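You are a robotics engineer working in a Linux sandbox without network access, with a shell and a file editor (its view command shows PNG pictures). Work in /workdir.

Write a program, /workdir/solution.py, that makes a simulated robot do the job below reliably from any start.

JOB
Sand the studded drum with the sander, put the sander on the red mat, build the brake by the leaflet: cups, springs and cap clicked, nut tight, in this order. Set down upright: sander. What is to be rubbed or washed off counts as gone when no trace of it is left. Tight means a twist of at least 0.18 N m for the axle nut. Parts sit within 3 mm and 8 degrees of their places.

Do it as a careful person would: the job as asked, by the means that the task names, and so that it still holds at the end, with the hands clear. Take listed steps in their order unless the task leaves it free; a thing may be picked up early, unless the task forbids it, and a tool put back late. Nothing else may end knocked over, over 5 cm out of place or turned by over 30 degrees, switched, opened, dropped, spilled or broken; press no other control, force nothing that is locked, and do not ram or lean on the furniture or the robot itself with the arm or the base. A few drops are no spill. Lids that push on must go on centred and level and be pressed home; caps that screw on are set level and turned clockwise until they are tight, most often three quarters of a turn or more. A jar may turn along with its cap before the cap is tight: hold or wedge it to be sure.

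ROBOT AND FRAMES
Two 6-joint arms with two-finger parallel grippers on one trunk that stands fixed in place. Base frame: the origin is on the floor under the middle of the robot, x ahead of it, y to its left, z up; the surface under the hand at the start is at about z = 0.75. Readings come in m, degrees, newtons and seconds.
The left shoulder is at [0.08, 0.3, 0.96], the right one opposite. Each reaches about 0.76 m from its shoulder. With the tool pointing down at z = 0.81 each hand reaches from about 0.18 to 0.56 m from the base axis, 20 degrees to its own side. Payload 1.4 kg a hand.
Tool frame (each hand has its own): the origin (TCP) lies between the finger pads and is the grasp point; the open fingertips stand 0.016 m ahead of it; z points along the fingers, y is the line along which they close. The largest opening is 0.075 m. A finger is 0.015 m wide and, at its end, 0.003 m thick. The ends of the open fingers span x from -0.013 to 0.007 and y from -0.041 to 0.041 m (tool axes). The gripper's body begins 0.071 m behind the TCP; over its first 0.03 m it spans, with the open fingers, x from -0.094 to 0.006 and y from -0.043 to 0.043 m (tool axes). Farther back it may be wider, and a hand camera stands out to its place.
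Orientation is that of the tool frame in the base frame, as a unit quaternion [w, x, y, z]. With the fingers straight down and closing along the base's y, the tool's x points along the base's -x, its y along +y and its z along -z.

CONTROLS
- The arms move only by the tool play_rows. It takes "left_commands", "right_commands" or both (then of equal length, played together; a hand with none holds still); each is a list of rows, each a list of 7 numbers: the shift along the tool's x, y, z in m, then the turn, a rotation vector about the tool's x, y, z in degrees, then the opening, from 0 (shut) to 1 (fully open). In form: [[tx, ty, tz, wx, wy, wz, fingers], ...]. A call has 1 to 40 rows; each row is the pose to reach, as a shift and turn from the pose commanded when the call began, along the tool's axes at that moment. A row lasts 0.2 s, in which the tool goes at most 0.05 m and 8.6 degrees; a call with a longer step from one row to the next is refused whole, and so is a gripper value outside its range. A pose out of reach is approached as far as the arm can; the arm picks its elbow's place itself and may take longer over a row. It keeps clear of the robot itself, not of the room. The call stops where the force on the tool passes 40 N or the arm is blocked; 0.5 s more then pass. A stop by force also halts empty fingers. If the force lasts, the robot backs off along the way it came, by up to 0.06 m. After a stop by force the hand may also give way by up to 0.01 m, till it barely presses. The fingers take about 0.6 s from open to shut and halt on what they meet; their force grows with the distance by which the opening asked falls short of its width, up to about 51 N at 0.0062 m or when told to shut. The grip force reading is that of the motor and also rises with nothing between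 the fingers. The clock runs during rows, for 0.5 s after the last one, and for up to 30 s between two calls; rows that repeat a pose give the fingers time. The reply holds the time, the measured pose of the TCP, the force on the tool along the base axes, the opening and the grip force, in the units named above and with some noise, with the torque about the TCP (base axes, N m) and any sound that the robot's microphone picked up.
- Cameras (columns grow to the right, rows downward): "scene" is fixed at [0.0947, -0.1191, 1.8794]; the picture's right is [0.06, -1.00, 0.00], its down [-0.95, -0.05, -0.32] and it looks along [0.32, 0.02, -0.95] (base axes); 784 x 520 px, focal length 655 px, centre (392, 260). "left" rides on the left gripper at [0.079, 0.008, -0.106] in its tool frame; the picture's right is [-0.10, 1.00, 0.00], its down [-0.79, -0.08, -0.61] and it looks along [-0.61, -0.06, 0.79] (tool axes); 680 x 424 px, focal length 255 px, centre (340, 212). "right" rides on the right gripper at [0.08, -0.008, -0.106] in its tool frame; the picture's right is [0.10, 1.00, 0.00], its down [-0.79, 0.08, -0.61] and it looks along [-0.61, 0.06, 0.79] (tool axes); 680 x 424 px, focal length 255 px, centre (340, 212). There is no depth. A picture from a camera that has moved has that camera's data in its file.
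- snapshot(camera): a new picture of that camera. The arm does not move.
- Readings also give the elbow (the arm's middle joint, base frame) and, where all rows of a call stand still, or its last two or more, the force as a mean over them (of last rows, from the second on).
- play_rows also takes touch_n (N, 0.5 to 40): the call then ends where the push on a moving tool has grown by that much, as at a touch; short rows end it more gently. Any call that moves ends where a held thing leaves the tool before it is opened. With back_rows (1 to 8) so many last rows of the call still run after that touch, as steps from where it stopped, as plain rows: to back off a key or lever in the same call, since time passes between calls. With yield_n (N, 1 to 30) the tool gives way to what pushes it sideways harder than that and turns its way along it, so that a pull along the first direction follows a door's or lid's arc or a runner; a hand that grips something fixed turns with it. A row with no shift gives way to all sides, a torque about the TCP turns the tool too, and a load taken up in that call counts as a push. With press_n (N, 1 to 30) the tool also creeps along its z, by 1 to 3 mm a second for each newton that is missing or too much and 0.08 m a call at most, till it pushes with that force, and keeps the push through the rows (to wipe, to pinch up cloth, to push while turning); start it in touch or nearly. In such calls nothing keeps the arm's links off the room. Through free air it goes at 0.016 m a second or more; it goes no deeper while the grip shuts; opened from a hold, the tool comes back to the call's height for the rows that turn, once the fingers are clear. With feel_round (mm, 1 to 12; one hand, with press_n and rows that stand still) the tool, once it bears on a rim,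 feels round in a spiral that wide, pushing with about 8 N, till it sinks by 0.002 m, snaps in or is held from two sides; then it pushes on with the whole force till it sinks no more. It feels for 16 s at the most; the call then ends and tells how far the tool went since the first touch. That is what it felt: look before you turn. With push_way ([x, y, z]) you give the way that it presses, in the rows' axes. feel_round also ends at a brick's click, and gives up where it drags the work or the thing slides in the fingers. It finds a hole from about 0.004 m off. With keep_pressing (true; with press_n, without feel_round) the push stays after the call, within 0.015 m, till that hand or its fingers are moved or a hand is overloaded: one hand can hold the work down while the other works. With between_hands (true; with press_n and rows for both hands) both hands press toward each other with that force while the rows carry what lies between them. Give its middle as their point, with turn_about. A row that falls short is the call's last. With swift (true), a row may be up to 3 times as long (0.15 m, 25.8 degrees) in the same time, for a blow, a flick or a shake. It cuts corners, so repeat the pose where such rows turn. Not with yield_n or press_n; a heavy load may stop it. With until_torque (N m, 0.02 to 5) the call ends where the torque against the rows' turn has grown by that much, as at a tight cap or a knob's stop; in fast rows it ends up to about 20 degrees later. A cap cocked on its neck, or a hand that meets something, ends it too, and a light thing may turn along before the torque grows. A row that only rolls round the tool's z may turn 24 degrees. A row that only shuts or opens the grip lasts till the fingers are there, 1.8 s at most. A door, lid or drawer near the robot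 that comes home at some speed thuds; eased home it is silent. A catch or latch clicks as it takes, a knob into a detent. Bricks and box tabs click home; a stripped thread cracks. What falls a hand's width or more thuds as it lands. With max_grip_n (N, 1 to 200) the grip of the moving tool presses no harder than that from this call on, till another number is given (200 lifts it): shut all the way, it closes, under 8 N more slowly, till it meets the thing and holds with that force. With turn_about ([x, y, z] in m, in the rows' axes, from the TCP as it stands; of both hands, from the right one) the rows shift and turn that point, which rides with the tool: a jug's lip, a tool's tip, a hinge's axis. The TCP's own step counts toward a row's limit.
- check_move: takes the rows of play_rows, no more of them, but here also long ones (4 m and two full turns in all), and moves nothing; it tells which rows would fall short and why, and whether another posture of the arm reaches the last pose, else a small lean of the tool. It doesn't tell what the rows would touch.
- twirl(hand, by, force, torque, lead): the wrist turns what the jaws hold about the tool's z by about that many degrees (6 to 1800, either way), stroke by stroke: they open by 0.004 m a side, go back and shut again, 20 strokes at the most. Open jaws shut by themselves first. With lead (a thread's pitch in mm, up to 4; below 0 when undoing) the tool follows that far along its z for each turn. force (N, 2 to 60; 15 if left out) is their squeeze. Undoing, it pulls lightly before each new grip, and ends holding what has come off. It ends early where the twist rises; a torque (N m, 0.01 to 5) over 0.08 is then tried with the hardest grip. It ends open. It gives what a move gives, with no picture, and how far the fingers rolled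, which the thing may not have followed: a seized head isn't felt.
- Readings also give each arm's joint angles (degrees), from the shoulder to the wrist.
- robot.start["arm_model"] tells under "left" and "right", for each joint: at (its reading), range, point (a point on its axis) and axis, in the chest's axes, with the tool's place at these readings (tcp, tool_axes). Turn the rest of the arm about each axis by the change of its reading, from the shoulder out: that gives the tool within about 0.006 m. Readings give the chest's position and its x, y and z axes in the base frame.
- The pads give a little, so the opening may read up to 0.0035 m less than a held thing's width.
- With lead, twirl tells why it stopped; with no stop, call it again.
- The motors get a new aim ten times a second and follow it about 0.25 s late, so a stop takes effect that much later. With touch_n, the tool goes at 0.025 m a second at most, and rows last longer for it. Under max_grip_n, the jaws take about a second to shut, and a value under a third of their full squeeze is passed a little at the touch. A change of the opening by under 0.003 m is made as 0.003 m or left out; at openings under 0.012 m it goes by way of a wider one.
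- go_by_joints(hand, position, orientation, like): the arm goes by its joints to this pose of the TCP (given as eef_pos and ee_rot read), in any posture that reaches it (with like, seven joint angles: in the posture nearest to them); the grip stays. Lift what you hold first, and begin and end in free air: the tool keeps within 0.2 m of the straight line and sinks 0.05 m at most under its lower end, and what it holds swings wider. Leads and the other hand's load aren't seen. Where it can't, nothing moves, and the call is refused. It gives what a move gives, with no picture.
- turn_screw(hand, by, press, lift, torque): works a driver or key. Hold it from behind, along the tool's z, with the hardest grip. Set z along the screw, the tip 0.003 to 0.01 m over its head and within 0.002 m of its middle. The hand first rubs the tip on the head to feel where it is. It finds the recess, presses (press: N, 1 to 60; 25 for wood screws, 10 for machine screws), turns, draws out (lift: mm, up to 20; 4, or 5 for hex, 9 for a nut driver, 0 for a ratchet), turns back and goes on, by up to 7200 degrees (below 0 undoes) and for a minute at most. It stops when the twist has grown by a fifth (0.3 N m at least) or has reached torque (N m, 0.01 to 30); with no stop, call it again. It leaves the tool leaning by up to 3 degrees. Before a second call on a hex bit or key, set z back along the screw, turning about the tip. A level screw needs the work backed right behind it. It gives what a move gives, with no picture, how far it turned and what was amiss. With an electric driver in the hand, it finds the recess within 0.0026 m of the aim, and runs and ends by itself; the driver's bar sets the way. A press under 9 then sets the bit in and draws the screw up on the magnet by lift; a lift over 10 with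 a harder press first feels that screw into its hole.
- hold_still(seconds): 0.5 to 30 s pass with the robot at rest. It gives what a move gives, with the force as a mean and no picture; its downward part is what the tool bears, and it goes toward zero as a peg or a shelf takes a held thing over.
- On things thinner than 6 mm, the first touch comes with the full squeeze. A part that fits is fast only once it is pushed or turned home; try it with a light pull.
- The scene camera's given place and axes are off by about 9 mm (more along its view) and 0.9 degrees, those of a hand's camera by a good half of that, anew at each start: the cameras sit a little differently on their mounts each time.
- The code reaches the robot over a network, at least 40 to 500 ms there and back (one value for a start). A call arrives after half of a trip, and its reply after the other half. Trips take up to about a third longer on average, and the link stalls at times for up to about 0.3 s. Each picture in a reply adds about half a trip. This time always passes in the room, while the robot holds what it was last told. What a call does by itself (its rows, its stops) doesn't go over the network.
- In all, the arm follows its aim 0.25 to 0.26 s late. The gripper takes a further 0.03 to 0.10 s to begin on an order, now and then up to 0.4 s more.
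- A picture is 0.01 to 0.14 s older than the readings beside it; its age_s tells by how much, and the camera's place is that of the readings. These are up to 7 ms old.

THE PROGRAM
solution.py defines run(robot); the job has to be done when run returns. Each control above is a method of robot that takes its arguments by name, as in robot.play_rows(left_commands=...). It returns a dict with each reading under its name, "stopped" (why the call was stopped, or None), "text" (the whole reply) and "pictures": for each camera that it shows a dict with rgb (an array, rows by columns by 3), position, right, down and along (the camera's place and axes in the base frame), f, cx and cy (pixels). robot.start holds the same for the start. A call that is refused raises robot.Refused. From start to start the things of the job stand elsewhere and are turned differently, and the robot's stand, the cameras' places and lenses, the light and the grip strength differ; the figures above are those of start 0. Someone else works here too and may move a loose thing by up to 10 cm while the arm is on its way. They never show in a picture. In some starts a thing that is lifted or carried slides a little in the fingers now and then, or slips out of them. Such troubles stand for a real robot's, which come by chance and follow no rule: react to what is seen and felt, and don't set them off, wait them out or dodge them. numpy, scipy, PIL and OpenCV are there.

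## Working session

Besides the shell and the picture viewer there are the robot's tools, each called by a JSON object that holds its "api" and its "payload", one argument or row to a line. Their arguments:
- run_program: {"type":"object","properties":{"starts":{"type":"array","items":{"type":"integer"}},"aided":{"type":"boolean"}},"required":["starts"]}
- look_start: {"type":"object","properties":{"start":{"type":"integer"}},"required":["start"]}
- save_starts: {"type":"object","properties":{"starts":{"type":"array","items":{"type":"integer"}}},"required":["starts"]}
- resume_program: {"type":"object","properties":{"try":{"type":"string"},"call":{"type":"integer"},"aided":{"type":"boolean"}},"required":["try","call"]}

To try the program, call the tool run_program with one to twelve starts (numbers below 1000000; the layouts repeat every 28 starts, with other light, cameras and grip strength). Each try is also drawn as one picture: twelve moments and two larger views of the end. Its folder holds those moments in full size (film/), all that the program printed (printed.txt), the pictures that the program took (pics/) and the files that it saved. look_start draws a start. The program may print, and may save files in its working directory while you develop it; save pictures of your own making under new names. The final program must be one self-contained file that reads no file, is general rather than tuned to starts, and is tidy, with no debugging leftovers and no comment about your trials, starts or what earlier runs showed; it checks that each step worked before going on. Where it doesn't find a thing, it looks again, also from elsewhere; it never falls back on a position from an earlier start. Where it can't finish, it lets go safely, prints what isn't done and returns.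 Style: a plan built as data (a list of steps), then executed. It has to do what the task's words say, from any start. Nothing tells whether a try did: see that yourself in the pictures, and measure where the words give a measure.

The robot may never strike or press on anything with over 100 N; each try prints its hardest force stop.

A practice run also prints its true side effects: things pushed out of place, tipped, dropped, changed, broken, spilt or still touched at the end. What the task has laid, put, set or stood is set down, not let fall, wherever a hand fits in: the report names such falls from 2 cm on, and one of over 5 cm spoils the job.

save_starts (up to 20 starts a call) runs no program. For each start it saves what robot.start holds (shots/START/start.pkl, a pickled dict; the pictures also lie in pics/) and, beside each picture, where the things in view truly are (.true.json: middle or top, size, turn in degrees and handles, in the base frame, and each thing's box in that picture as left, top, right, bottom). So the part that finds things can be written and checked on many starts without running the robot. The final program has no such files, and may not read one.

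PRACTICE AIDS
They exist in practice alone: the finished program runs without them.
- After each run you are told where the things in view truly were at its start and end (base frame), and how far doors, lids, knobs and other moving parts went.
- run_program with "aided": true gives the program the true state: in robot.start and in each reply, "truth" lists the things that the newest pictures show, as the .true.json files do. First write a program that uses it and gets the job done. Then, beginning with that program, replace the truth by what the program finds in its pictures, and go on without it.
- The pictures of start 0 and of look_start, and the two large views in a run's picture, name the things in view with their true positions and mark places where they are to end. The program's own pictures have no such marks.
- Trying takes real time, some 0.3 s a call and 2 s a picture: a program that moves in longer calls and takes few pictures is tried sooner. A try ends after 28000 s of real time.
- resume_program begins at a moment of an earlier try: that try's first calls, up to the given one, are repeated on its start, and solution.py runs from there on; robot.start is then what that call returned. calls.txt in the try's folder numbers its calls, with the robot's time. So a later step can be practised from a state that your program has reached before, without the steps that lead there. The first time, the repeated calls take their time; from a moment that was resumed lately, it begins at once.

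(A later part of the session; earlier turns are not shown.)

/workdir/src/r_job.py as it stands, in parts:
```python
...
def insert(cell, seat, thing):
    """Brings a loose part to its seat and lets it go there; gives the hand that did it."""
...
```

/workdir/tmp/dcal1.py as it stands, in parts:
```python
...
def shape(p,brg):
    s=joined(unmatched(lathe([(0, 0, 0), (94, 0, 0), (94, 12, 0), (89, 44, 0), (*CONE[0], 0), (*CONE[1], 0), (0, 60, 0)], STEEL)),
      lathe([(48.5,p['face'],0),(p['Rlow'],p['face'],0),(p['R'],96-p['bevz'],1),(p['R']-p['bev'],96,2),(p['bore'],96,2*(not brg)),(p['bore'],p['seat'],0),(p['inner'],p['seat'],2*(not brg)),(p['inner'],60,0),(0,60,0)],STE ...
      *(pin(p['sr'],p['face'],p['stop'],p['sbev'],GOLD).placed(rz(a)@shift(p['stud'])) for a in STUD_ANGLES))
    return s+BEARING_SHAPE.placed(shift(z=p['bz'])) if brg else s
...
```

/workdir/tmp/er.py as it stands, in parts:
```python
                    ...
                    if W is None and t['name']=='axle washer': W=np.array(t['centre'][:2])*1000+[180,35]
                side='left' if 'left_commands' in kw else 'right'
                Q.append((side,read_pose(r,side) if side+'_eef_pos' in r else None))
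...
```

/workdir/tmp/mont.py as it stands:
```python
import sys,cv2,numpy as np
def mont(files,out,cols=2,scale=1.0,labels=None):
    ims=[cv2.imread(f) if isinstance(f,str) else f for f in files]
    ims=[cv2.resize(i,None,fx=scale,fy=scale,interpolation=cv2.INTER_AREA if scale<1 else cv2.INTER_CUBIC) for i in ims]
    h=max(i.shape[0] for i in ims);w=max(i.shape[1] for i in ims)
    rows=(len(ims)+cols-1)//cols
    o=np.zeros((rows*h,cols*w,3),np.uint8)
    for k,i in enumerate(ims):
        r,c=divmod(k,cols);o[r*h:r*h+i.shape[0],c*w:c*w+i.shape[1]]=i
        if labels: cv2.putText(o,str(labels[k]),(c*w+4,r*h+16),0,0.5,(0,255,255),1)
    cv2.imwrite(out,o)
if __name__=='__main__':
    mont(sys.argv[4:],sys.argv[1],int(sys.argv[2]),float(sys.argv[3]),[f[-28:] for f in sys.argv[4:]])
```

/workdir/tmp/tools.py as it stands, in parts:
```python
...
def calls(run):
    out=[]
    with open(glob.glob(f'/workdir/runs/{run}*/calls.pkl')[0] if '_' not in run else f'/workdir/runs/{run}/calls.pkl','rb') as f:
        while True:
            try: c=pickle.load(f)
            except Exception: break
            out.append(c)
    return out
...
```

View /workdir/tmp/m1.png

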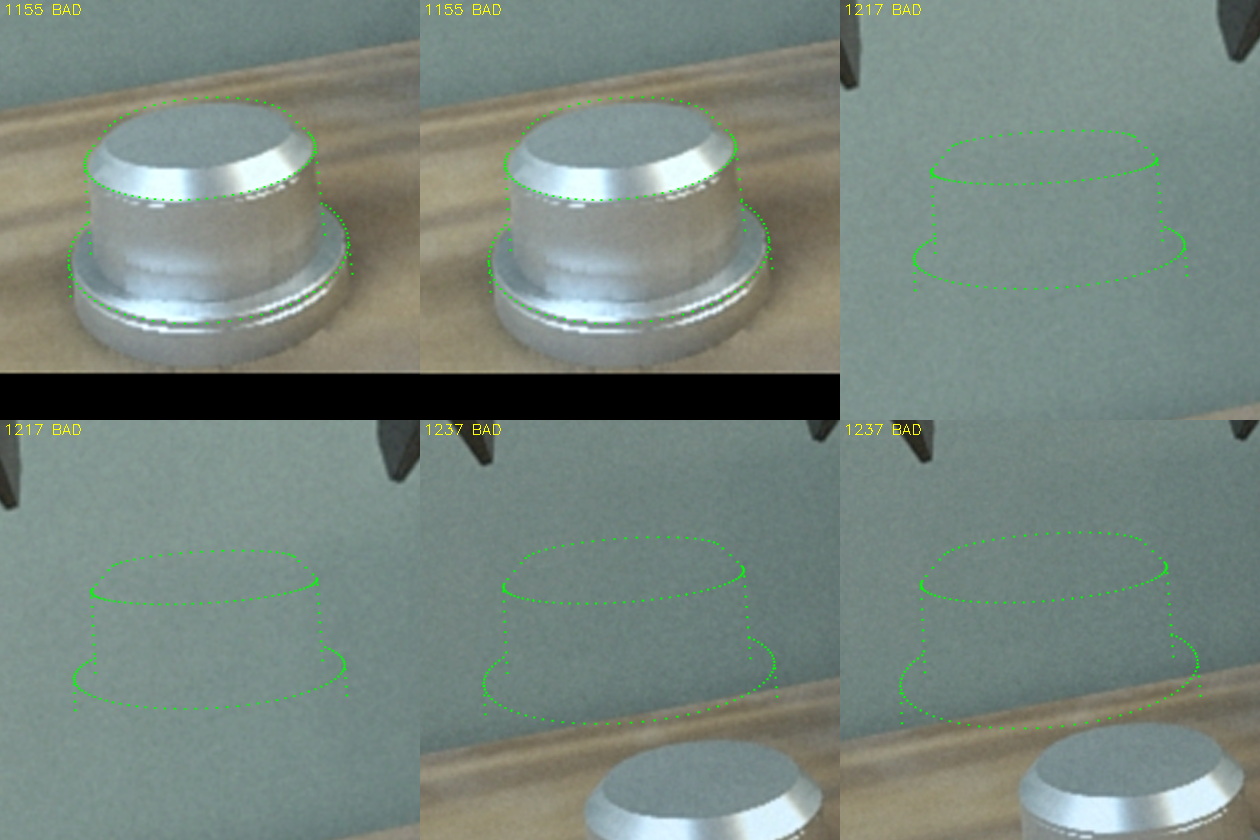

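```bash
cd /workdir; cat src/g_hand.py
```

```text
# ---------------------------------------------------------------------------------------------
# A hand: where it truly is, and how its soft, sticky joints are brought to a pose.
# ---------------------------------------------------------------------------------------------

FULL_OPENING = 75.0
JOINT_RANGE = np.array([[-140, -80, 24, -84, 8, -114], [80, 112, 170, 84, 172, 114]])
USUAL_TORQUES = np.array([0, 9, 5, 0.7, 0, 0])
PLAY = 0.18
ERROR_SIGMA = np.array([[1.0, 0.8, 0.8, 2.2, 1.8, 2.2],       # of the joints' zeros
                        [0.0, 0.03, 0.04, 0.15, 0.15, 0.2],   # of their bend under 1 N m
                        [0.04, 0.03, 0.02, 0.02, 0.04, 0.04]])  # of their backlash
ERROR_MEAN = np.array([[0.0] * 6, [0.0, 0.045, 0.03, 0.6, 0.7, 0.3], [0.16, 0.04, 0.0, 0.0, 0.07, 0.06]])
WOBBLE = np.array([0.05, 0.04, 0.05, 0.12, 0.12, 0.12])
REACH_ERROR = (-3.0, 2.5)   # mean and spread

# z; x of the edge on the camera's side and of the far edge; y of the inner and the outer face
FINGER_SECTIONS = [(-49, 6.3, -67.1, 3.1, 23.4), (-39, 6.3, -56.2, 2.6, 19.3), (-27, 6.3, -44.4, 2.0, 14.3),
                   (-15, 6.3, -33.5, 1.5, 9.0), (-3, 6.2, -23.1, 0.95, 6.0), (7, 6.2, -14.6, 0.5, 4.5),
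                   (14, 6.2, -8.6, 0.2, 3.2), (16, 5.5, -6.2, 0.3, 2.9), (17, 4.2, -4.1, 0.6, 2.3)]
FINGERS = {s: loft([[(x, s * y, z) for x, y in [(far, inner), (near, inner), (near, outer), (far, outer)][::s]]
                    for z, near, far, inner, outer in FINGER_SECTIONS], BLACK, ends=(0, 1)) for s in (1, -1)}
PALM = (prism(box(-95, 8, -66, 66), -84, -49, BLACK) + prism(box(-85, -10, -34, 34), -250, -84, BLACK)).faces
STALK = (prism(box(0, 70, -10, 10), -126, -102, BLACK) + prism(box(62, 104, -32, 32), -134, -92, BLACK)).faces
BEAM = prism(ring(48, 6), -0.15, 1.15, BLACK).faces


def read_pose(reply, side):
    pose = shift(*np.array(reply[f"{side}_eef_pos"]) * 1000 - BENCH)
    pose[:3, :3] = Rotation.from_quat(np.roll(reply[f"{side}_ee_rot"], -1)).as_matrix()
    return pose


class Gripper:
    """Where a hand, its fingers and its camera truly are, given the readings."""

    def __init__(self, belief, side, start):
        self.belief, self.side = belief, side
        self.mount = inv(read_pose(start, side)) @ Picture(start["pictures"][side]).told
        self.joints, self.slack = np.delete(start[f"{side}_joint angles"], 2), np.zeros(6)
        self.opening = FULL_OPENING
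        self.weight, self.bears = 0.0, np.zeros(3)   # of the load, and where on the tool it hangs
        self.push = np.zeros(3)                      # the force that the tool is to put on what it touches
        self.forget()
        self.read(start)

    def forget(self):
        """Begins with what holds for any such arm. Pictures do not tell how far out things are, all together; its reach does."""
        belief, side, joints = self.belief, self.side, self.joints
        belief.reset((side, "errors"), ERROR_SIGMA.ravel(), ERROR_MEAN.ravel())
        belief.reset((side, "wobble"), WOBBLE)
        belief.reset((side, "foot"), [4.0, 3.0, 2.0, 0.3, 0.5, 0.0])
        belief.reset((side, "mount"), [3.2, 3.2, 5.5, 0.3, 0.3, 0.3])
        belief.reset((side, "jaws"), [0.2])
        usual = tool_pose([*shoulder(side)[:2] + [480, 0], 80], 0, 35)
        self.joints = inverse(side, usual)
        self.terms = self.error_terms(self.joints, np.zeros(6))
        pose, motion = self.frame(belief.mean)
        belief.tell((adjoint(shift(*-pose[:3, 3])) @ motion)[0], usual[0, 3] - pose[0, 3] + REACH_ERROR[0], REACH_ERROR[1])
        self.joints, self.terms, self.measured = joints, self.error_terms(joints, self.slack), False

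    def read(self, reply, way=()):
        """Takes in a reply; way: joint angles that the arm has passed since the last one."""
        joints = inverse(self.side, read_pose(reply, self.side))
        told = np.delete(reply[f"{self.side}_joint angles"], 2)
        if not np.abs(joints - told).max() < 0.5:
            joints = told
        steps = np.diff([self.joints, *way, joints], axis=0)
        for step in steps:
            self.slack = np.clip(self.slack + step / PLAY, -1, 1)
        kept = np.exp(-np.abs(steps).sum(0) / 12)
        self.belief.fade((self.side, "wobble"), kept, WOBBLE * np.sqrt(1 - kept ** 2))
        opening = reply[f"{self.side}_opening"] * 1000
        if opening != self.opening:
            self.belief.reset((self.side, "jaws"), [0.1 if opening > FULL_OPENING - 0.5 else 0.4 if opening else 3.0])
        self.joints, self.opening = joints, opening
        self.force = np.array(reply[f"{self.side}_ft_force"])
        self.torque = np.array(reply[f"{self.side}_wrist_torque"])
        self.terms = self.error_terms(joints, self.slack)

    def burden(self, joints):
        """The torques on the joints from the load and from the push."""
        point = apply(forward(self.side, joints), self.bears)
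        return joint_torques(self.side, joints, -self.weight * UP - self.push, point)

    def error_terms(self, joints, slack):
        torques = weight_torques(self.side, joints) + self.burden(joints) - USUAL_TORQUES
        return np.hstack([np.eye(6), np.diag(torques), -np.diag(slack)])

    def error(self, x):
        blocks = self.belief.blocks
        return self.terms @ x[blocks[self.side, "errors"]] + x[blocks[self.side, "wobble"]]

    def frame(self, x):
        links = link_poses(self.side, self.joints + self.error(x))
        motion, turns = np.zeros((6, len(x))), screws(self.side, links)
        motion[:, self.belief.blocks[self.side, "errors"]] = turns @ self.terms
        motion[:, self.belief.blocks[self.side, "wobble"]] = turns
        motion[:, self.belief.blocks[self.side, "foot"]] = adjoint(shift(*shoulder(self.side)))
        return self.foot(x) @ links[-1], motion

    def foot(self, x):
        place = shift(*shoulder(self.side))
        return place @ step_pose(x[self.belief.blocks[self.side, "foot"]]) @ inv(place)

    def camera(self, x):
        return self.belief.stepped(x, (self.side, "mount"), self.mount, self.mount, self.frame)

    def finger(self, sign, x):
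        (pose, motion), block = self.frame(x), self.belief.blocks[self.side, "jaws"]
        motion[:3, block] = sign * pose[:3, 1:2] / 2
        return pose @ shift(y=sign * (self.opening + x[block][0]) / 2), motion

    @property
    def pose(self):
        return self.frame(self.belief.mean)[0]

    @property
    def eye(self):
        return self.camera(self.belief.mean)[0]

    @property
    def body(self):
        return apply(self.pose, PALM)

    @property
    def fingers(self):
        return np.concatenate([apply(sight.frame(self.belief.mean)[0], sight.shape.faces) for sight in self.sights])

    @property
    def solid(self):
        """All of the hand and the arm that may hide things from another camera."""
        joints = [link[:3, 3] for link in link_poses(self.side, self.joints)[1:5]]
        arm = [apply(along(*pair), BEAM * [1, 1, np.linalg.norm(pair[1] - pair[0])]) for pair in itertools.pairwise(joints)]
        return np.concatenate([self.body, apply(self.pose, STALK), self.fingers, *arm])

    @property
    def sights(self):
        return [Sight(shape, functools.partial(self.finger, sign)) for sign, shape in FINGERS.items()]


ROWS_PER_CALL, ROW_SHIFT, ROW_TURN = 40, 42.0, 7.5
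FRICTION = np.array([0.3, 0.9, 0.6, 0.55, 0.5, 0.45])           # how far each joint trails its aim
STIFFNESS = np.array([1.4, 1.4, 1.4, 0.175, 0.175, 0.175])       # N m for each degree that it trails


class Failed(Exception):
    """A step did not work."""


class Lost(Failed):
    """A thing is not where it was thought to be."""

    def __init__(self, thing, words="is not where it should be"):
        super().__init__(f"the {thing.kind.name} {words}")
        self.thing = thing


class Hopeless(Failed):
    """It is of no use to try the step again."""


class NoWay(Failed):
    """A hand has not moved, as there is no free way."""


def between(first, second, share):
    """The pose that is a share of the way from one pose to another."""
    return first @ step_pose(share * pose_step(inv(first) @ second))


def row_count(first, second, pace):
    step = pose_step(inv(first) @ second)
    return max(np.linalg.norm(step[:3]) / min(pace, ROW_SHIFT), np.linalg.norm(step[3:]) / ROW_TURN)


class Hand(Gripper):
    stays = False   # where it is, while the other one moves

    def __init__(self, robot, belief, side):
        super().__init__(belief, side, robot.start)
        self.robot, self.aim, self.jaws, self.synced = robot, self.joints.copy(), FULL_OPENING, False
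        self.ahead, self.bias = np.zeros(6), np.zeros(6)
        self.held, self.grasp, self.parked, self.clicks = None, None, False, 0
        self.shunned = []   # poses at which something has not worked

    def joints_for(self, pose, short=7.0):
        """The readings at which the tool is truly at a pose, or falls a little short of it."""
        joints = inverse(self.side, inv(self.foot(self.belief.mean)) @ pose, short)
        if np.isnan(joints).any():
            raise Failed(f"the {self.side} arm is too short")
        errors = self.belief.mean[self.belief.blocks[self.side, "errors"]]
        return joints - self.error(self.belief.mean) - (self.error_terms(joints, self.slack) - self.terms) @ errors

    def play(self, aims, jaws=None, **options):
        """Sends joint aims as rows, and tells why the robot stopped, if it did."""
        self.jaws = self.jaws if jaws is None else float(np.clip(jaws, 0, FULL_OPENING))
        rows, stride = [], 3.0 if options.get("swift") else 1.05
        for ends in itertools.pairwise([self.aim, *np.clip(aims, JOINT_RANGE[0] - 4, JOINT_RANGE[1] + 3)]):
            for count in itertools.count(2):
                way = np.linspace(*ends, count)
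                if all(row_count(*step, ROW_SHIFT) < stride for step in itertools.pairwise(forward(self.side, way))):
                    break
            rows += list(way[1:])
        for first in range(0, len(rows), ROWS_PER_CALL):
            batch = np.array(rows[first:first + ROWS_PER_CALL])
            origin = inv(forward(self.side, self.aim))
            commands = [[*pose_step(origin @ forward(self.side, aim)) / [1e3, 1e3, 1e3, 1, 1, 1], self.jaws / FULL_OPENING]
                        for aim in batch]
            reply = self.call(self.robot.play_rows, **{f"{self.side}_commands": np.array(commands).tolist()}, **options)
            way = list(itertools.accumulate(batch, lambda q, aim: np.clip(q, aim - FRICTION, aim + FRICTION),
                                            initial=self.joints))
            self.read(reply, way if not reply["stopped"] and np.abs(batch - self.aim).max() > 4 else ())
            self.aim = batch[-1]
            trouble = reply["stopped"] or next((reply[key] for key in reply if "out of reach" in key), None)
            if trouble:
                self.aim, self.synced = self.joints.copy(), False
            self.check_hold()
            if trouble:
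                return trouble
        return None

    def call(self, control, **arguments):
        try:
            self.reply = control(**arguments)
        except self.robot.Refused as refusal:
            raise Failed(f"the {self.side} arm refused a move: {refusal}") from None
        self.clicks += "snap" in str(self.reply.get("heard"))
        return self.reply

    def check_hold(self):
        if self.held and (self.opening < max(self.grasp.width - 7, self.grasp.width / 3) or "left the tool" in str(self.reply["stopped"])):
            thing, self.held = self.held, None
            raise Lost(thing)

    def jump(self, aim):
        """Gives the robot a joint aim outright, and tells why it stopped, if it did."""
        pose = forward(self.side, aim)
        quaternion = np.roll(Rotation.from_matrix(pose[:3, :3]).as_quat(), 1)
        try:
            self.read(self.call(self.robot.go_by_joints, hand=self.side, position=((pose[:3, 3] + BENCH) / 1000).tolist(),
                                orientation=quaternion.tolist(), like=np.insert(aim, 2, 0).tolist()))
        except Failed:
            return self.read(self.call(self.robot.hold_still, seconds=0.5)) if self.stays else self.play([aim])
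        self.synced = not self.reply["stopped"]
        self.aim = aim if self.synced else self.joints.copy()
        self.check_hold()
        return self.reply["stopped"]

    def relax(self):
        """Stops pushing, and stays where it is."""
        self.push = np.zeros(3)
        self.follow([self.joints])

    def sync(self):
        """In free air: the robot's own aim is unknown after a stop."""
        if not self.synced:
            self.jump(self.aim)

    @property
    def friction(self):
        """The shoulder sticks the more, the more it bears."""
        return FRICTION + 0.06 * (weight_torques(self.side, self.joints)[1] - 8.5) * np.eye(6)[1]

    def lead(self, way):
        """Aims that draw the joints along a way: each runs ahead by its friction and by its burden."""
        aims, friction = [], self.friction
        for last, joints in zip([self.joints, *way], way):
            self.ahead = np.clip(self.ahead + 6 * (joints - last), -friction, friction)
            aims.append(joints + self.ahead + self.bias - self.burden(joints) / STIFFNESS)
        return aims

    def follow(self, way, jaws=None, **options):
        return self.play(self.lead(way), jaws, **options)

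    def line(self, goal, pace=ROW_SHIFT, start=None):
        """The joint readings along a straight line to a pose."""
        start = self.pose if start is None else start
        count = max(1, int(np.ceil(row_count(start, goal, pace))))
        return [self.joints_for(between(start, goal, k / count)) for k in range(1, count + 1)]

    def go(self, goal, pace=ROW_SHIFT, jaws=None, **options):
        return self.follow(self.line(goal, pace), jaws, **options)

    def settle(self, goal, point=(0, 0, 0), tolerance=(1.0, 1.0), tries=6):
        """Brings a point of the tool to where a pose has it, within tolerances sideways and in height."""
        bias = self.bias
        for attempt in range(tries + 1):
            miss = apply(goal, point) - apply(self.pose, point)
            off = max(np.hypot(*miss[:2]) / tolerance[0], abs(miss[2]) / tolerance[1])
            if off < 1 or attempt == tries:
                self.bias = self.bias if off < 2.5 else bias   # else it was not friction that held it up
                return off
            self.play([self.nudge(self.joints_for(goal))])

    def nudge(self, target):
        """The aim that works the joints, which have stuck short of a target, on towards it."""
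        error, friction = target - self.joints, self.friction
        self.ahead = np.clip(np.where(error * self.ahead < 0, 0.4 * self.ahead, self.ahead) + 3 * error, -friction, friction)
        self.bias = np.clip(self.bias + np.where(np.abs(self.ahead) == friction, 0.3 * error.clip(-1, 1), 0), -1.2, 1.2)
        return target + self.ahead + self.bias - self.burden(target) / STIFFNESS

    @property
    def points(self):
        """Points all over the hand and the forearm."""
        elbow, wrist, swing = (link[:3, 3] for link in link_poses(self.side, self.joints)[2:5])
        centres = np.r_[apply(self.pose, HAND_BALLS[:, :3]), np.linspace(elbow, wrist, 8), [swing]]
        radii = np.r_[HAND_BALLS[:, 3], [ARM_RADIUS] * 9]
        skin = centres[:, None] + radii[:, None, None] * ALL_ROUND
        return np.r_[skin.reshape(-1, 3), apply(self.pose, finger_points(self.opening))]

    def snapshot(self):
        return Picture(self.robot.snapshot(camera=self.side)["pictures"][self.side])


def tool_pose(position, yaw, pitch, roll=0.0):
    """The fingers point down, then are raised by pitch towards the heading yaw."""
    return shift(*position) @ rz(yaw) @ ry(180 - pitch) @ rz(roll)
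```

```bash
cd /workdir; python tmp/pic.py 083_start122 1155,1217,1237,1216 2>&1 | tail -3; cat tmp/pic.py; ls runs/083_start122/ runs/083_start122/film; ls runs/083_start122/pics | tail -8; sed -n '1155,1160p' runs/083_start122/calls.txt | cut -c1-300
```

```text
1155 {'camera': 'left'} [0.63 0.34 0.82] [ 0.95 -0.32  0.05]
1217 {'camera': 'left'} [0.62 0.34 0.79] [ 0.95 -0.31 -0.01]
1237 {'camera': 'left'} [0.63 0.34 0.8 ] [ 0.95 -0.31  0.02]
from tools import *
run=sys.argv[1]; want=[int(x) for x in sys.argv[2].split(',')]; n=0; ims=[]
for name,kw,r in calls(run):
    if name in('view','overlay','start'): continue
    n+=1
    if n in want and name=='snapshot':
        p=r['pictures'][kw['camera']]; im=unpack(p)['rgb'][...,::-1].copy(); print(n,kw,p['position'],p['along']); ims.append(cv2.resize(im,(640,424)))
    if n>max(want): break
mont(ims,'tmp/m1.png',min(2,len(ims)))
runs/083_start122/:
calls.pkl
calls.txt
film
film.png
log.txt
pics
printed.txt
solution.py
state_1153.pkl
state_143.pkl
state_153.pkl
state_235.pkl
state_289.pkl
state_312.pkl
state_358.pkl
state_380.pkl
state_426.pkl
state_480.pkl
state_512.pkl
state_539.pkl
state_75.pkl
state_803.pkl
state_901.pkl
state_923.pkl
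state_945.pkl

runs/083_start122/film:
00_0s.png
01_95s.png
02_202s.png
03_425s.png
04_815s.png
05_1135s.png
06_1519s.png
07_1949s.png
08_2292s.png
09_2347s.png
10_2403s.png
11_2464s.png
986_left.json
986_left.png
988_left.json
988_left.png
991_left.json
991_left.png
998_left.json
998_left.png
1155 2232.2 s snapshot
1156 2233.7 s play_rows
1157 2235.4 s play_rows
1158 2238.3 s play_rows
1159 2239.9 s play_rows
1160 2241.5 s play_rows
```

View /workdir/tmp/m1.png

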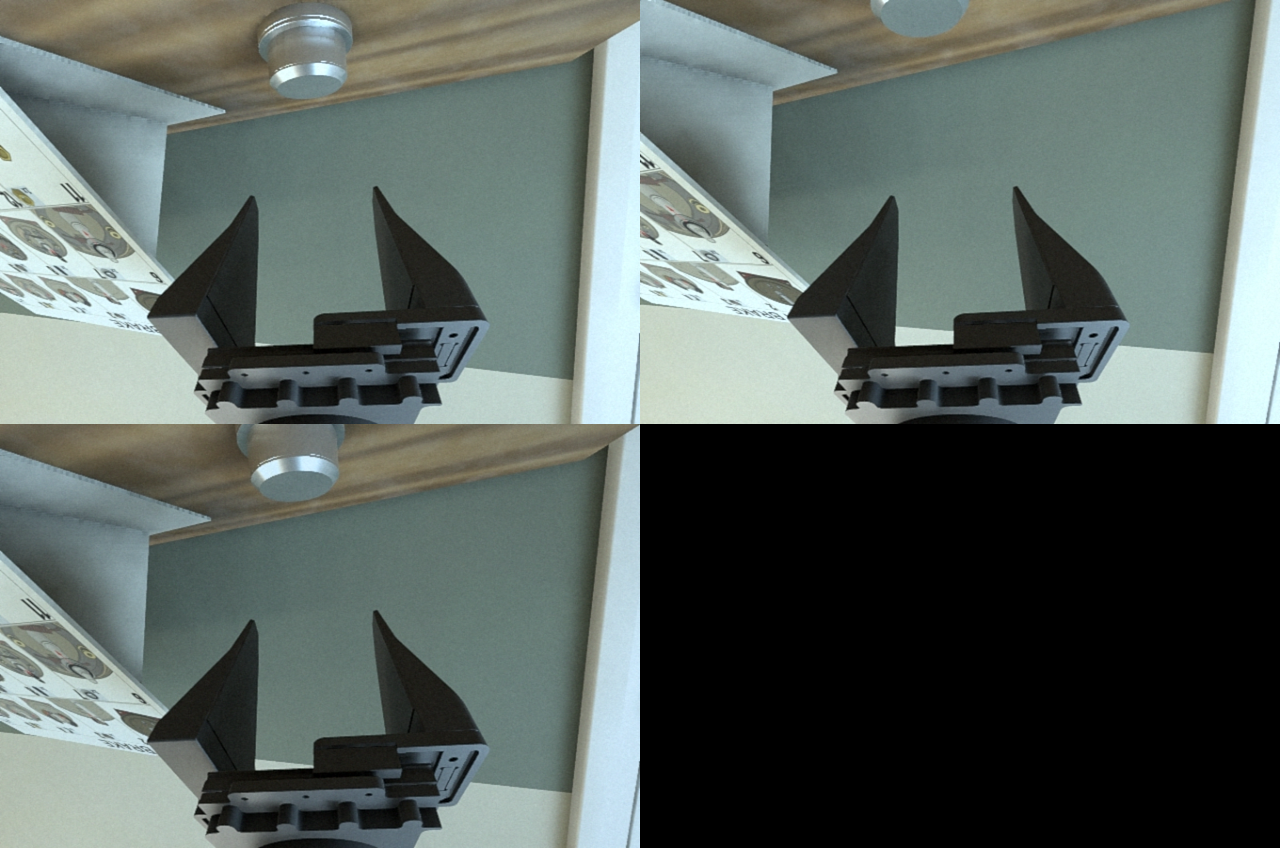

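```bash
cd /workdir; sed -n '1216,1218p;1236,1238p' runs/083_start122/calls.txt; grep -n "RACK_SHAPE\|LEAFLET_SHAPE\|STAND_SHAPE" -A2 src/f_parts.py | head -30; python - <<'EOF'
import cv2,numpy as np
a=[cv2.imread('/workdir/runs/083_start122/film/'+n) for n in ('08_2292s.png','09_2347s.png','10_2403s.png','11_2464s.png')]
print(a[0].shape)
a=[cv2.resize(x,(640,int(640*x.shape[0]/x.shape[1]))) for x in a]
cv2.imwrite('/workdir/tmp/m1.png',np.vstack([np.hstack(a[:2]),np.hstack(a[2:])]))
EOF
```

```text
1216 2411.8 s play_rows
1217 2412.1 s snapshot
1218 2413.6 s play_rows
1236 2463.4 s play_rows
1237 2463.8 s snapshot
64:RACK_SHAPE = joined(prism(box(-45, 45, -16, 16), 0, 10.7, CREAM),
65-                    *(prism(box(x - 2, x + 2, -16, 16), 10.7, 14, CREAM, marks=(0, 2)) for x in (-38, -22, 22, 38)))
66:STAND_SHAPE = lathe([(0, 0, 0), (30, 0, 0), (30, 3, 0), (11, 3, 0), (11, 12, 0), (0, 12, 0)], CREAM)
67:LEAFLET_SHAPE = (prism([(-96, 0), (-94, 0), (55, 265), (53, 265)], -210, 210, WHITE, marks=(1, 1), spacing=6)
68-                 + unmatched(prism([(-90, 0), (96, 0), (45, 170)], -205, 205, WHITE))).placed(rx(90))
(400, 640, 3)
```

View /workdir/tmp/m1.png

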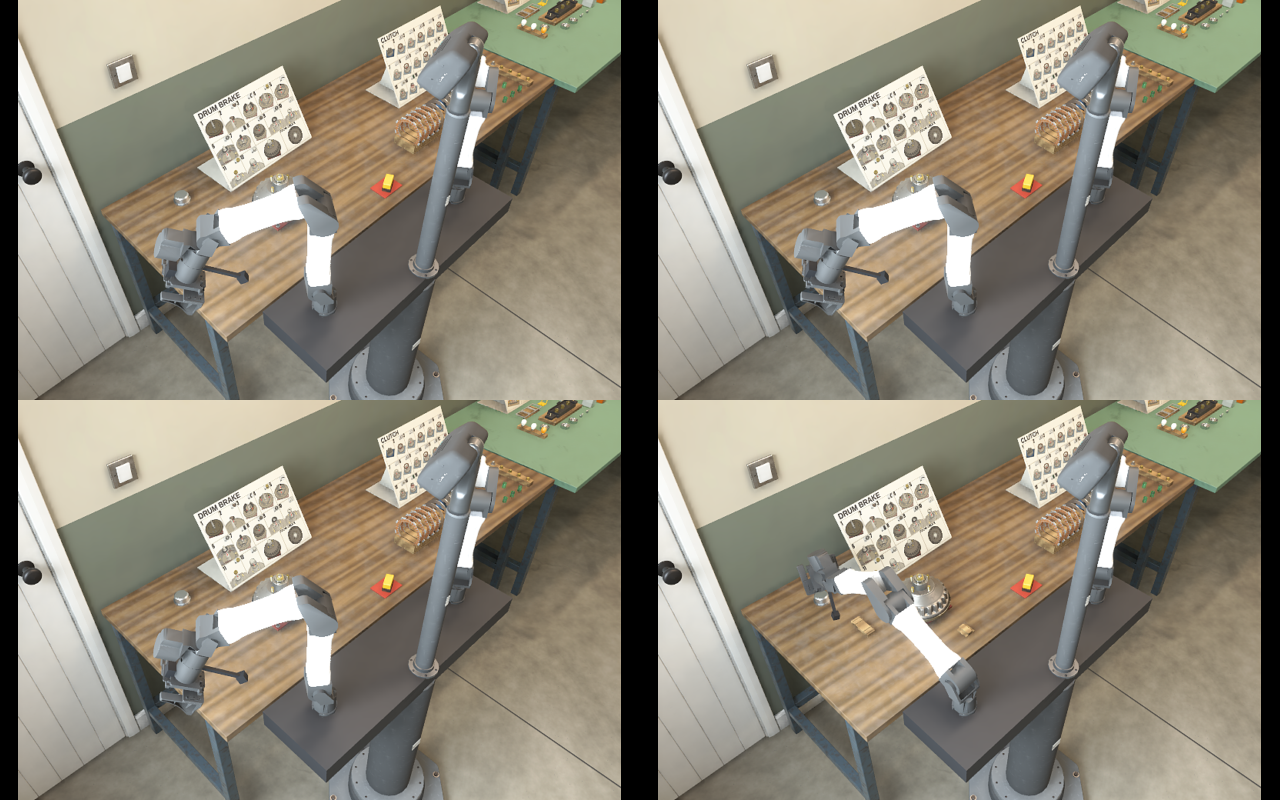

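```bash
cd /workdir; python - <<'EOF'
import cv2,numpy as np
a=cv2.imread('/workdir/runs/083_start122/film/11_2464s.png')
b=cv2.imread('/workdir/runs/083_start122/film.png'); print(b.shape)
h,w=b.shape[:2]
c=cv2.resize(a[120:330,120:380],None,fx=3,fy=3,interpolation=cv2.INTER_CUBIC)
d=b[int(h*0.6):]; d=cv2.resize(d,(1300,int(d.shape[0]*1300/w)))
out=np.zeros((c.shape[0]+d.shape[0],1300,3),np.uint8); out[:c.shape[0],:c.shape[1]]=c; out[c.shape[0]:]=d
cv2.imwrite('/workdir/tmp/m1.png',out)
EOF
python - <<'EOF'
import sys; sys.path.insert(0,'/workdir/tmp')
import os; os.chdir('/workdir')
from tools import *
n=0
for name,kw,r in calls('083_start122'):
    if name in('view','overlay','start'): continue
    n+=1
    if n in (1216,1236): print(n,{k:v for k,v in r.items() if k not in('pictures','truth') and not k.startswith('right')})
    if n==1237: print({k:v for k,v in r['pictures']['left'].items() if k!='rgb'}); print([t for t in r['truth'] if 'cap' in str(t.get('name'))])
EOF
```

```text
(1000, 1280, 3)
1216 {'stopped': None, 'text': "clock: 2411.8\nleft_eef_pos: [0.7494, 0.297, 0.7971]\nleft_ee_rot: [0.43, 0.112, 0.894, -0.06]\nleft_ft_force: [-1.8, 0.5, 0.2]\nleft_wrist_torque: [-0.04, 0.06, -0.01]\nleft_opening: 0.0749\nleft_grip_force: 0.1\nleft_joint angles: [-2.4, 83.2, 0.0, 22.6, 24.1, 76.4, -10.2]\nleft_elbow: [0.342, 0.312, 0.9911]\nright_eef_pos: [0.2553, -0.5677, 0.9623]\nright_ee_rot: [0.177, 0.432, 0.876, -0.123]\nright_ft_force: [0.2, 0.0, 0.0]\nright_wrist_torque: [0.01, -0.04, 0.03]\nright_opening: 0.0192\nright_grip_force: 0.1\nright_joint angles: [-51.9, 0.1, 0.0, 109.4, 45.9, 93.7, -0.4]\nright_elbow: [0.073, -0.316, 1.2241]\nleft joints allow a turn about the tool's z of: [100.0, -20.0]\nchest position: [0.0, -0.0, 0.96]\nchest axes: [[1.0, 0.0, 0.0], [0.0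, 1.0, 0.0], [0.0, 0.0, 1.0]]\nstops so far: 3", 'clock': 2411.8, 'left_eef_pos': [0.7494, 0.297, 0.7971], 'left_ee_rot': [0.43, 0.112, 0.894, -0.06], 'left_ft_force': [-1.8, 0.5, 0.2], 'left_wrist_torque': [-0.04, 0.06, -0.01], 'left_opening': 0.0749, 'left_grip_force': 0.1, 'left_joint angles': [-2.4, 83.2, 0.0, 22.6, 24.1, 76.4, -10.2], 'left_elbow': [0.342, 0.312, 0.9911], "left joints allow a turn about the tool's z of": [100.0, -20.0], 'chest position': [0.0, -0.0, 0.96], 'chest axes': [[1.0, 0.0, 0.0], [0.0, 1.0, 0.0], [0.0, 0.0, 1.0]], 'stops so far': 3}
1236 {'stopped': None, 'text': "clock: 2463.4\nleft_eef_pos: [0.7525, 0.2963, 0.7995]\nleft_ee_rot: [0.441, 0.115, 0.888, -0.062]\nleft_ft_force: [5.7, -0.5, -0.6]\nleft_wrist_torque: [0.0, 0.07, 0.05]\nleft_opening: 0.0749\nleft_grip_force: 0.0\nleft_joint angles: [-2.4, 81.5, 0.0, 26.4, 20.5, 76.0, -10.3]\nleft_elbow: [0.341, 0.312, 0.9989]\nright_eef_pos: [0.2555, -0.5679, 0.9625]\nright_ee_rot: [0.177, 0.431, 0.876, -0.123]\nright_ft_force: [0.7, -0.7, -0.1]\nright_wrist_torque: [-0.01, 0.01, 0.03]\nright_opening: 0.0192\nright_grip_force: 0.0\nright_joint angles: [-51.9, 0.1, 0.0, 109.3, 45.9, 93.7, -0.3]\nright_elbow: [0.073, -0.316, 1.2241]\nleft joints allow a turn about the tool's z of: [100.0, -130.0]\nchest position: [0.0, -0.0, 0.96]\nchest axes: [[1.0, 0.0, 0.0], [0.0, 1.0, 0.0], [0.0, 0.0, 1.0]]\nstops so far: 4", 'clock': 2463.4, 'left_eef_pos': [0.7525, 0.2963, 0.7995], 'left_ee_rot': [0.441, 0.115, 0.888, -0.062], 'left_ft_force': [5.7, -0.5, -0.6], 'left_wrist_torque': [0.0, 0.07, 0.05], 'left_opening': 0.0749, 'left_grip_force': 0.0, 'left_joint angles': [-2.4, 81.5, 0.0, 26.4, 20.5, 76.0, -10.3], 'left_elbow': [0.341, 0.312, 0.9989], "left joints allow a turn about the tool's z of": [100.0, -130.0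], 'chest position': [0.0, -0.0, 0.96], 'chest axes': [[1.0, 0.0, 0.0], [0.0, 1.0, 0.0], [0.0, 0.0, 1.0]], 'stops so far': 4}
{'position': array([0.63, 0.34, 0.8 ]), 'right': array([0.31, 0.95, 0.07]), 'down': array([-0.05, -0.06,  1.  ]), 'along': array([ 0.95, -0.31,  0.02]), 'f': 255.0, 'cx': 340.0, 'cy': 212.0, 'age_s': 0.122, 'png': array([137,  80,  78, ...,  66,  96, 130], shape=(425343,), dtype=uint8)}
[{'name': 'dust cap', 'centre': [0.769, 0.292, 0.765], 'size': [0.059, 0.059, 0.03], 'yaw': -95.0, 'tilt': 0, 'foot_top_z': [0.75, 0.78]}]
```

View /workdir/tmp/m1.png

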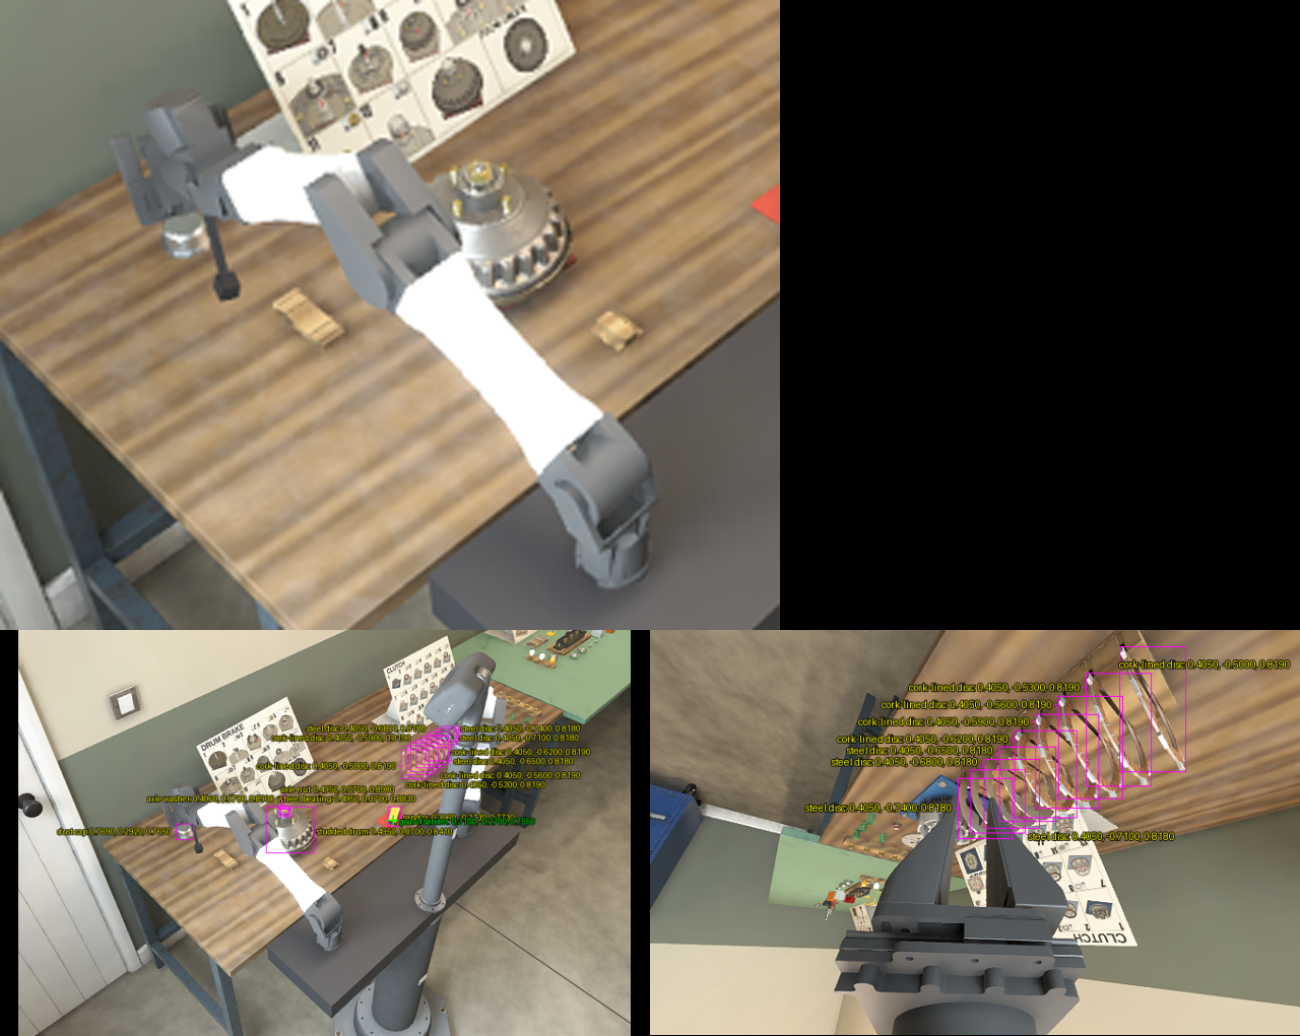

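```bash
cd /workdir; python - <<'EOF'
import sys; sys.path.insert(0,'/workdir/tmp')
import os; os.chdir('/workdir')
from tools import *
np.set_printoptions(precision=4,suppress=True,linewidth=200)
n=0
for name,kw,r in calls('083_start122'):
    if name in('view','overlay','start'): continue
    n+=1
    if n in (1154,1155,1156,1216,1217,1218,1236,1237):
        print(n,name,r.get('clock'),r.get('left_eef_pos'),r.get('left_joint angles'),[k for k in r if 'reach' in k])
        if name=='snapshot': p=r['pictures']['left']; print('   ',p['position'],p['along'],p['age_s'], r['text'][:300].replace('\n',' | '))
        if n in (1216,): print(np.array(kw['left_commands'])[-12:])
EOF
tmp/lg 083_144 1130 1245 "" 200 | grep -v "turn\|moved r" | head -90
```

```text
1154 play_rows 2231.7 [0.7577, 0.2991, 0.8263] [-2.6, 79.3, 0.0, 26.1, 20.8, 75.9, -10.6] []
1155 snapshot None None None []
    [0.6313 0.3413 0.8219] [ 0.9477 -0.3156  0.0474] 0.126 taken
1156 play_rows 2233.7 [0.7553, 0.2992, 0.8152] [-2.6, 80.8, 0.0, 24.7, 22.0, 75.8, -10.7] []
1216 play_rows 2411.8 [0.7494, 0.297, 0.7971] [-2.4, 83.2, 0.0, 22.6, 24.1, 76.4, -10.2] []
[[ -0.132   -0.3638   0.135   26.9306 -19.1582  36.93     1.    ]
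 [ -0.1261  -0.3848   0.1407  28.4575 -20.0074  38.6763   1.    ]
 [ -0.119   -0.4057   0.1462  30.0025 -20.8521  40.4108   1.    ]
 [ -0.1106  -0.4263   0.1514  31.5658 -21.6926  42.1329   1.    ]
 [ -0.1011  -0.4465   0.1563  33.1473 -22.5288  43.8422   1.    ]
 [ -0.0904  -0.4663   0.161   34.7471 -23.3606  45.538    1.    ]
 [ -0.0786  -0.4856   0.1653  36.3654 -24.1882  47.2199   1.    ]
 [ -0.0657  -0.5044   0.1693  38.0023 -25.0115  48.8872   1.    ]
 [ -0.0517  -0.5225   0.1729  39.6577 -25.8306  50.5395   1.    ]
 [ -0.0368  -0.54     0.1763  41.332  -26.6454  52.1761   1.    ]
 [ -0.0208  -0.5566   0.1792  43.0251 -27.456   53.7964   1.    ]
 [ -0.0208  -0.5566   0.1792  43.0251 -27.456   53.7964   1.    ]]
1217 snapshot None None None []
    [0.6233 0.3377 0.7894] [ 0.9514 -0.3079 -0.0133] 0.137 taken
1218 play_rows 2413.6 [0.7503, 0.2967, 0.7895] [-2.4, 85.1, 0.0, 20.4, 24.5, 76.3, -10.3] []
1236 play_rows 2463.4 [0.7525, 0.2963, 0.7995] [-2.4, 81.5, 0.0, 26.4, 20.5, 76.0, -10.3] []
1237 snapshot None None None []
    [0.6278 0.3381 0.8006] [ 0.9489 -0.3145  0.0247] 0.122 taken
[1130] look l cap:0.71/165 f0.81 s3.8 
[1132] look l cap:0.36/153 f0.82 s3.3 
[1142] FAILED click the cap on something is in the way at the cap fit:3118 insert:3063 fetch:1870 take:1783 grip:1720 close_on:1708
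[1144] choose 3.3 left 122.0
[1145] moved l 4 2.5 4.9
[1146] look l cap:0.20/165 f0.82 s7.2 BAD
[1146] look l cap:0.19/166 f0.82 s2.0 BAD
[1146] FAILED click the cap on the cap is not where it should be fit:3118 insert:3063 fetch:1867 tug:1758 close_on:1701 look:1696
[1149] moved l 7 0.7 2.2
[1150] look l drum:0.00/0 f0.81 s0.6 
[1151] moved l 12 0.2 3.8
[1152] look l drum:0.00/0 f0.80 s0.4 
[1153] moved l 25 0.5 4.9
[1154] look s drum:0.69/289 f0.69 s1.1 
[1154] again 0 cap False 1.80 [765.1 371.7 15.5]
[1154] route cap 6.5 2 l10@[765 372 0]:6.4 l10@[592 117 133]:0.2
[1155] moved l 29 0.5 3.7
[1156] look l cap:0.73/165 f0.82 s1.7 
[1158] look l cap:0.43/153 f0.82 s2.0 
[1166] FAILED click the cap on something is in the way at the cap fit:3118 insert:3063 fetch:1870 take:1783 grip:1720 close_on:1708
[1168] route cap 9.2 1 l10@[769 372 1]:9.1 l10@[592 117 133]:0.2
[1169] moved l 1 1.9 6.4
[1170] look l cap:0.72/165 f0.82 s1.6 
[1172] look l cap:0.44/153 f0.82 s1.8 
[1182] FAILED click the cap on something is in the way at the cap fit:3118 insert:3063 fetch:1870 take:1783 grip:1720 close_on:1708
[1184] route cap 11.5 1 l10@[770 372 1]:11.3 l10@[592 117 133]:0.2
[1185] moved l 1 2.7 28.7
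[1186] look l cap:0.32/153 f0.82 s10.2 BAD
[1186] look l cap:0.27/151 f0.82 s7.5 BAD
[1186] FAILED click the cap on the cap is not where it should be fit:3118 insert:3063 fetch:1870 take:1783 grip:1720 close_on:1701 look:1696
[1189] moved l 7 2.1 4.1
[1190] look l drum:0.00/0 f0.81 s0.5 
[1191] moved l 12 1.2 4.9
[1192] look l drum:0.00/0 f0.79 s0.4 
[1193] moved l 25 1.4 2.3
[1194] look s drum:0.69/289 f0.69 s0.9 
[1194] again 0 cap False 1.28 [766.4 368.8 15.4]
[1194] route cap 10.3 2 l10@[766 369 0]:10.1 l10@[592 117 133]:0.1
[1195] moved l 29 3.0 3.8
[1196] look l cap:0.74/166 f0.82 s1.4 
[1198] look l cap:0.33/146 f0.82 s8.6 BAD
[1198] look l cap:0.30/149 f0.82 s5.7 BAD
[1198] FAILED click the cap on the cap is not where it should be fit:3118 insert:3063 fetch:1870 take:1783 grip:1720 close_on:1703 look:1696
[1201] moved l 7 2.1 3.5
[1202] look l drum:0.00/0 f0.81 s0.5 
[1203] moved l 12 1.5 4.0
[1204] look l drum:0.00/0 f0.79 s0.4 
[1205] moved l 25 1.1 3.9
[1206] look s drum:0.69/289 f0.69 s1.0 
[1206] again 0 cap False 1.25 [769.1 368.8 15.4]
[1206] perched False 1.24 [768 370.5 4.1 -0.2 -0.2 0.5]
[1207] moved l 23 1.0 2.2
[1208] look l drum:0.51/9 f0.81 s0.9 
[1209] moved l 1 0.8 3.8
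[1210] look l drum:0.58/7 f0.81 s0.9 
[1211] moved l 23 1.2 2.4
[1212] look s drum:0.69/289 f0.69 s0.8 
[1212] again 1 cap False 1.30 [768.1 370.7 15.5]
[1212] route cap 10.8 1 l10@[768 371 0]:10.6 l10@[592 117 133]:0.1
[1213] moved l 29 2.3 1.1
[1214] look l cap:0.73/166 f0.82 s1.1 
[1216] look l cap:0.38/151 f0.81 s2.0 
[1221] took cap left off [-0.3 -0.7 -0.4 -0.1 0.2 -0.1] opening 49.0 [-1.1 -0.2 2.6]
[1223] slip? cap 0.66 0.66 [2.6 0.3 -1.5 0.6 1.4 -0.2] [3.1 0.3 -1.6 0.5 1.8 -0.7]
[1223] look l cap:0.66/169 f0.83 s2.7 
[1223] route cap -0.1 1 l1@[759 381 33]:0.0 l1@[592 117 133]:-0.1
[1224] moved l 24 1.5 6.7
[1225] slip? cap 0.65 0.66 [3.6 0.2 -1 0.6 0.1 -0.5] [4.5 0.2 -0.9 0.5 -0.1 -0.4]
[1225] look l drum:0.62/278 cap:0.65/171 f0.81 s3.4 
[1228] slip? cap 0.62 0.62 [3.9 0.2 -0.9 0.8 -0 -0.5] [4.5 0.1 -0.9 0.8 -0.1 -0.5]
[1228] look l drum:0.66/194 cap:0.62/171 f0.83 s2.8 
[1233] sink [0 0.] 3.0 [-0.6 0 0.4] [0.2 0.3 -0.1] [-2.2 0.3 6.9] T[595,120,149]/95/0 
[1234] bear 14 [-6.4 1.9 6.9] [-0.4 -0.4 -0.2]
[1235] bear 20 [-1.7 1.4 8.4] [0.4 -0.2 0.5]
[1236] HEARD snap
[1236] bear 25 [2.4 -0.5 0.7] [-0.3 0.7 0.5]
[1241] look l drum:0.68/140 cap:0.53/165 f0.81 s2.3 
[1241] saved before 18 1241
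[1242] moved l 29 0.6 4.4
[1242] END ok
```

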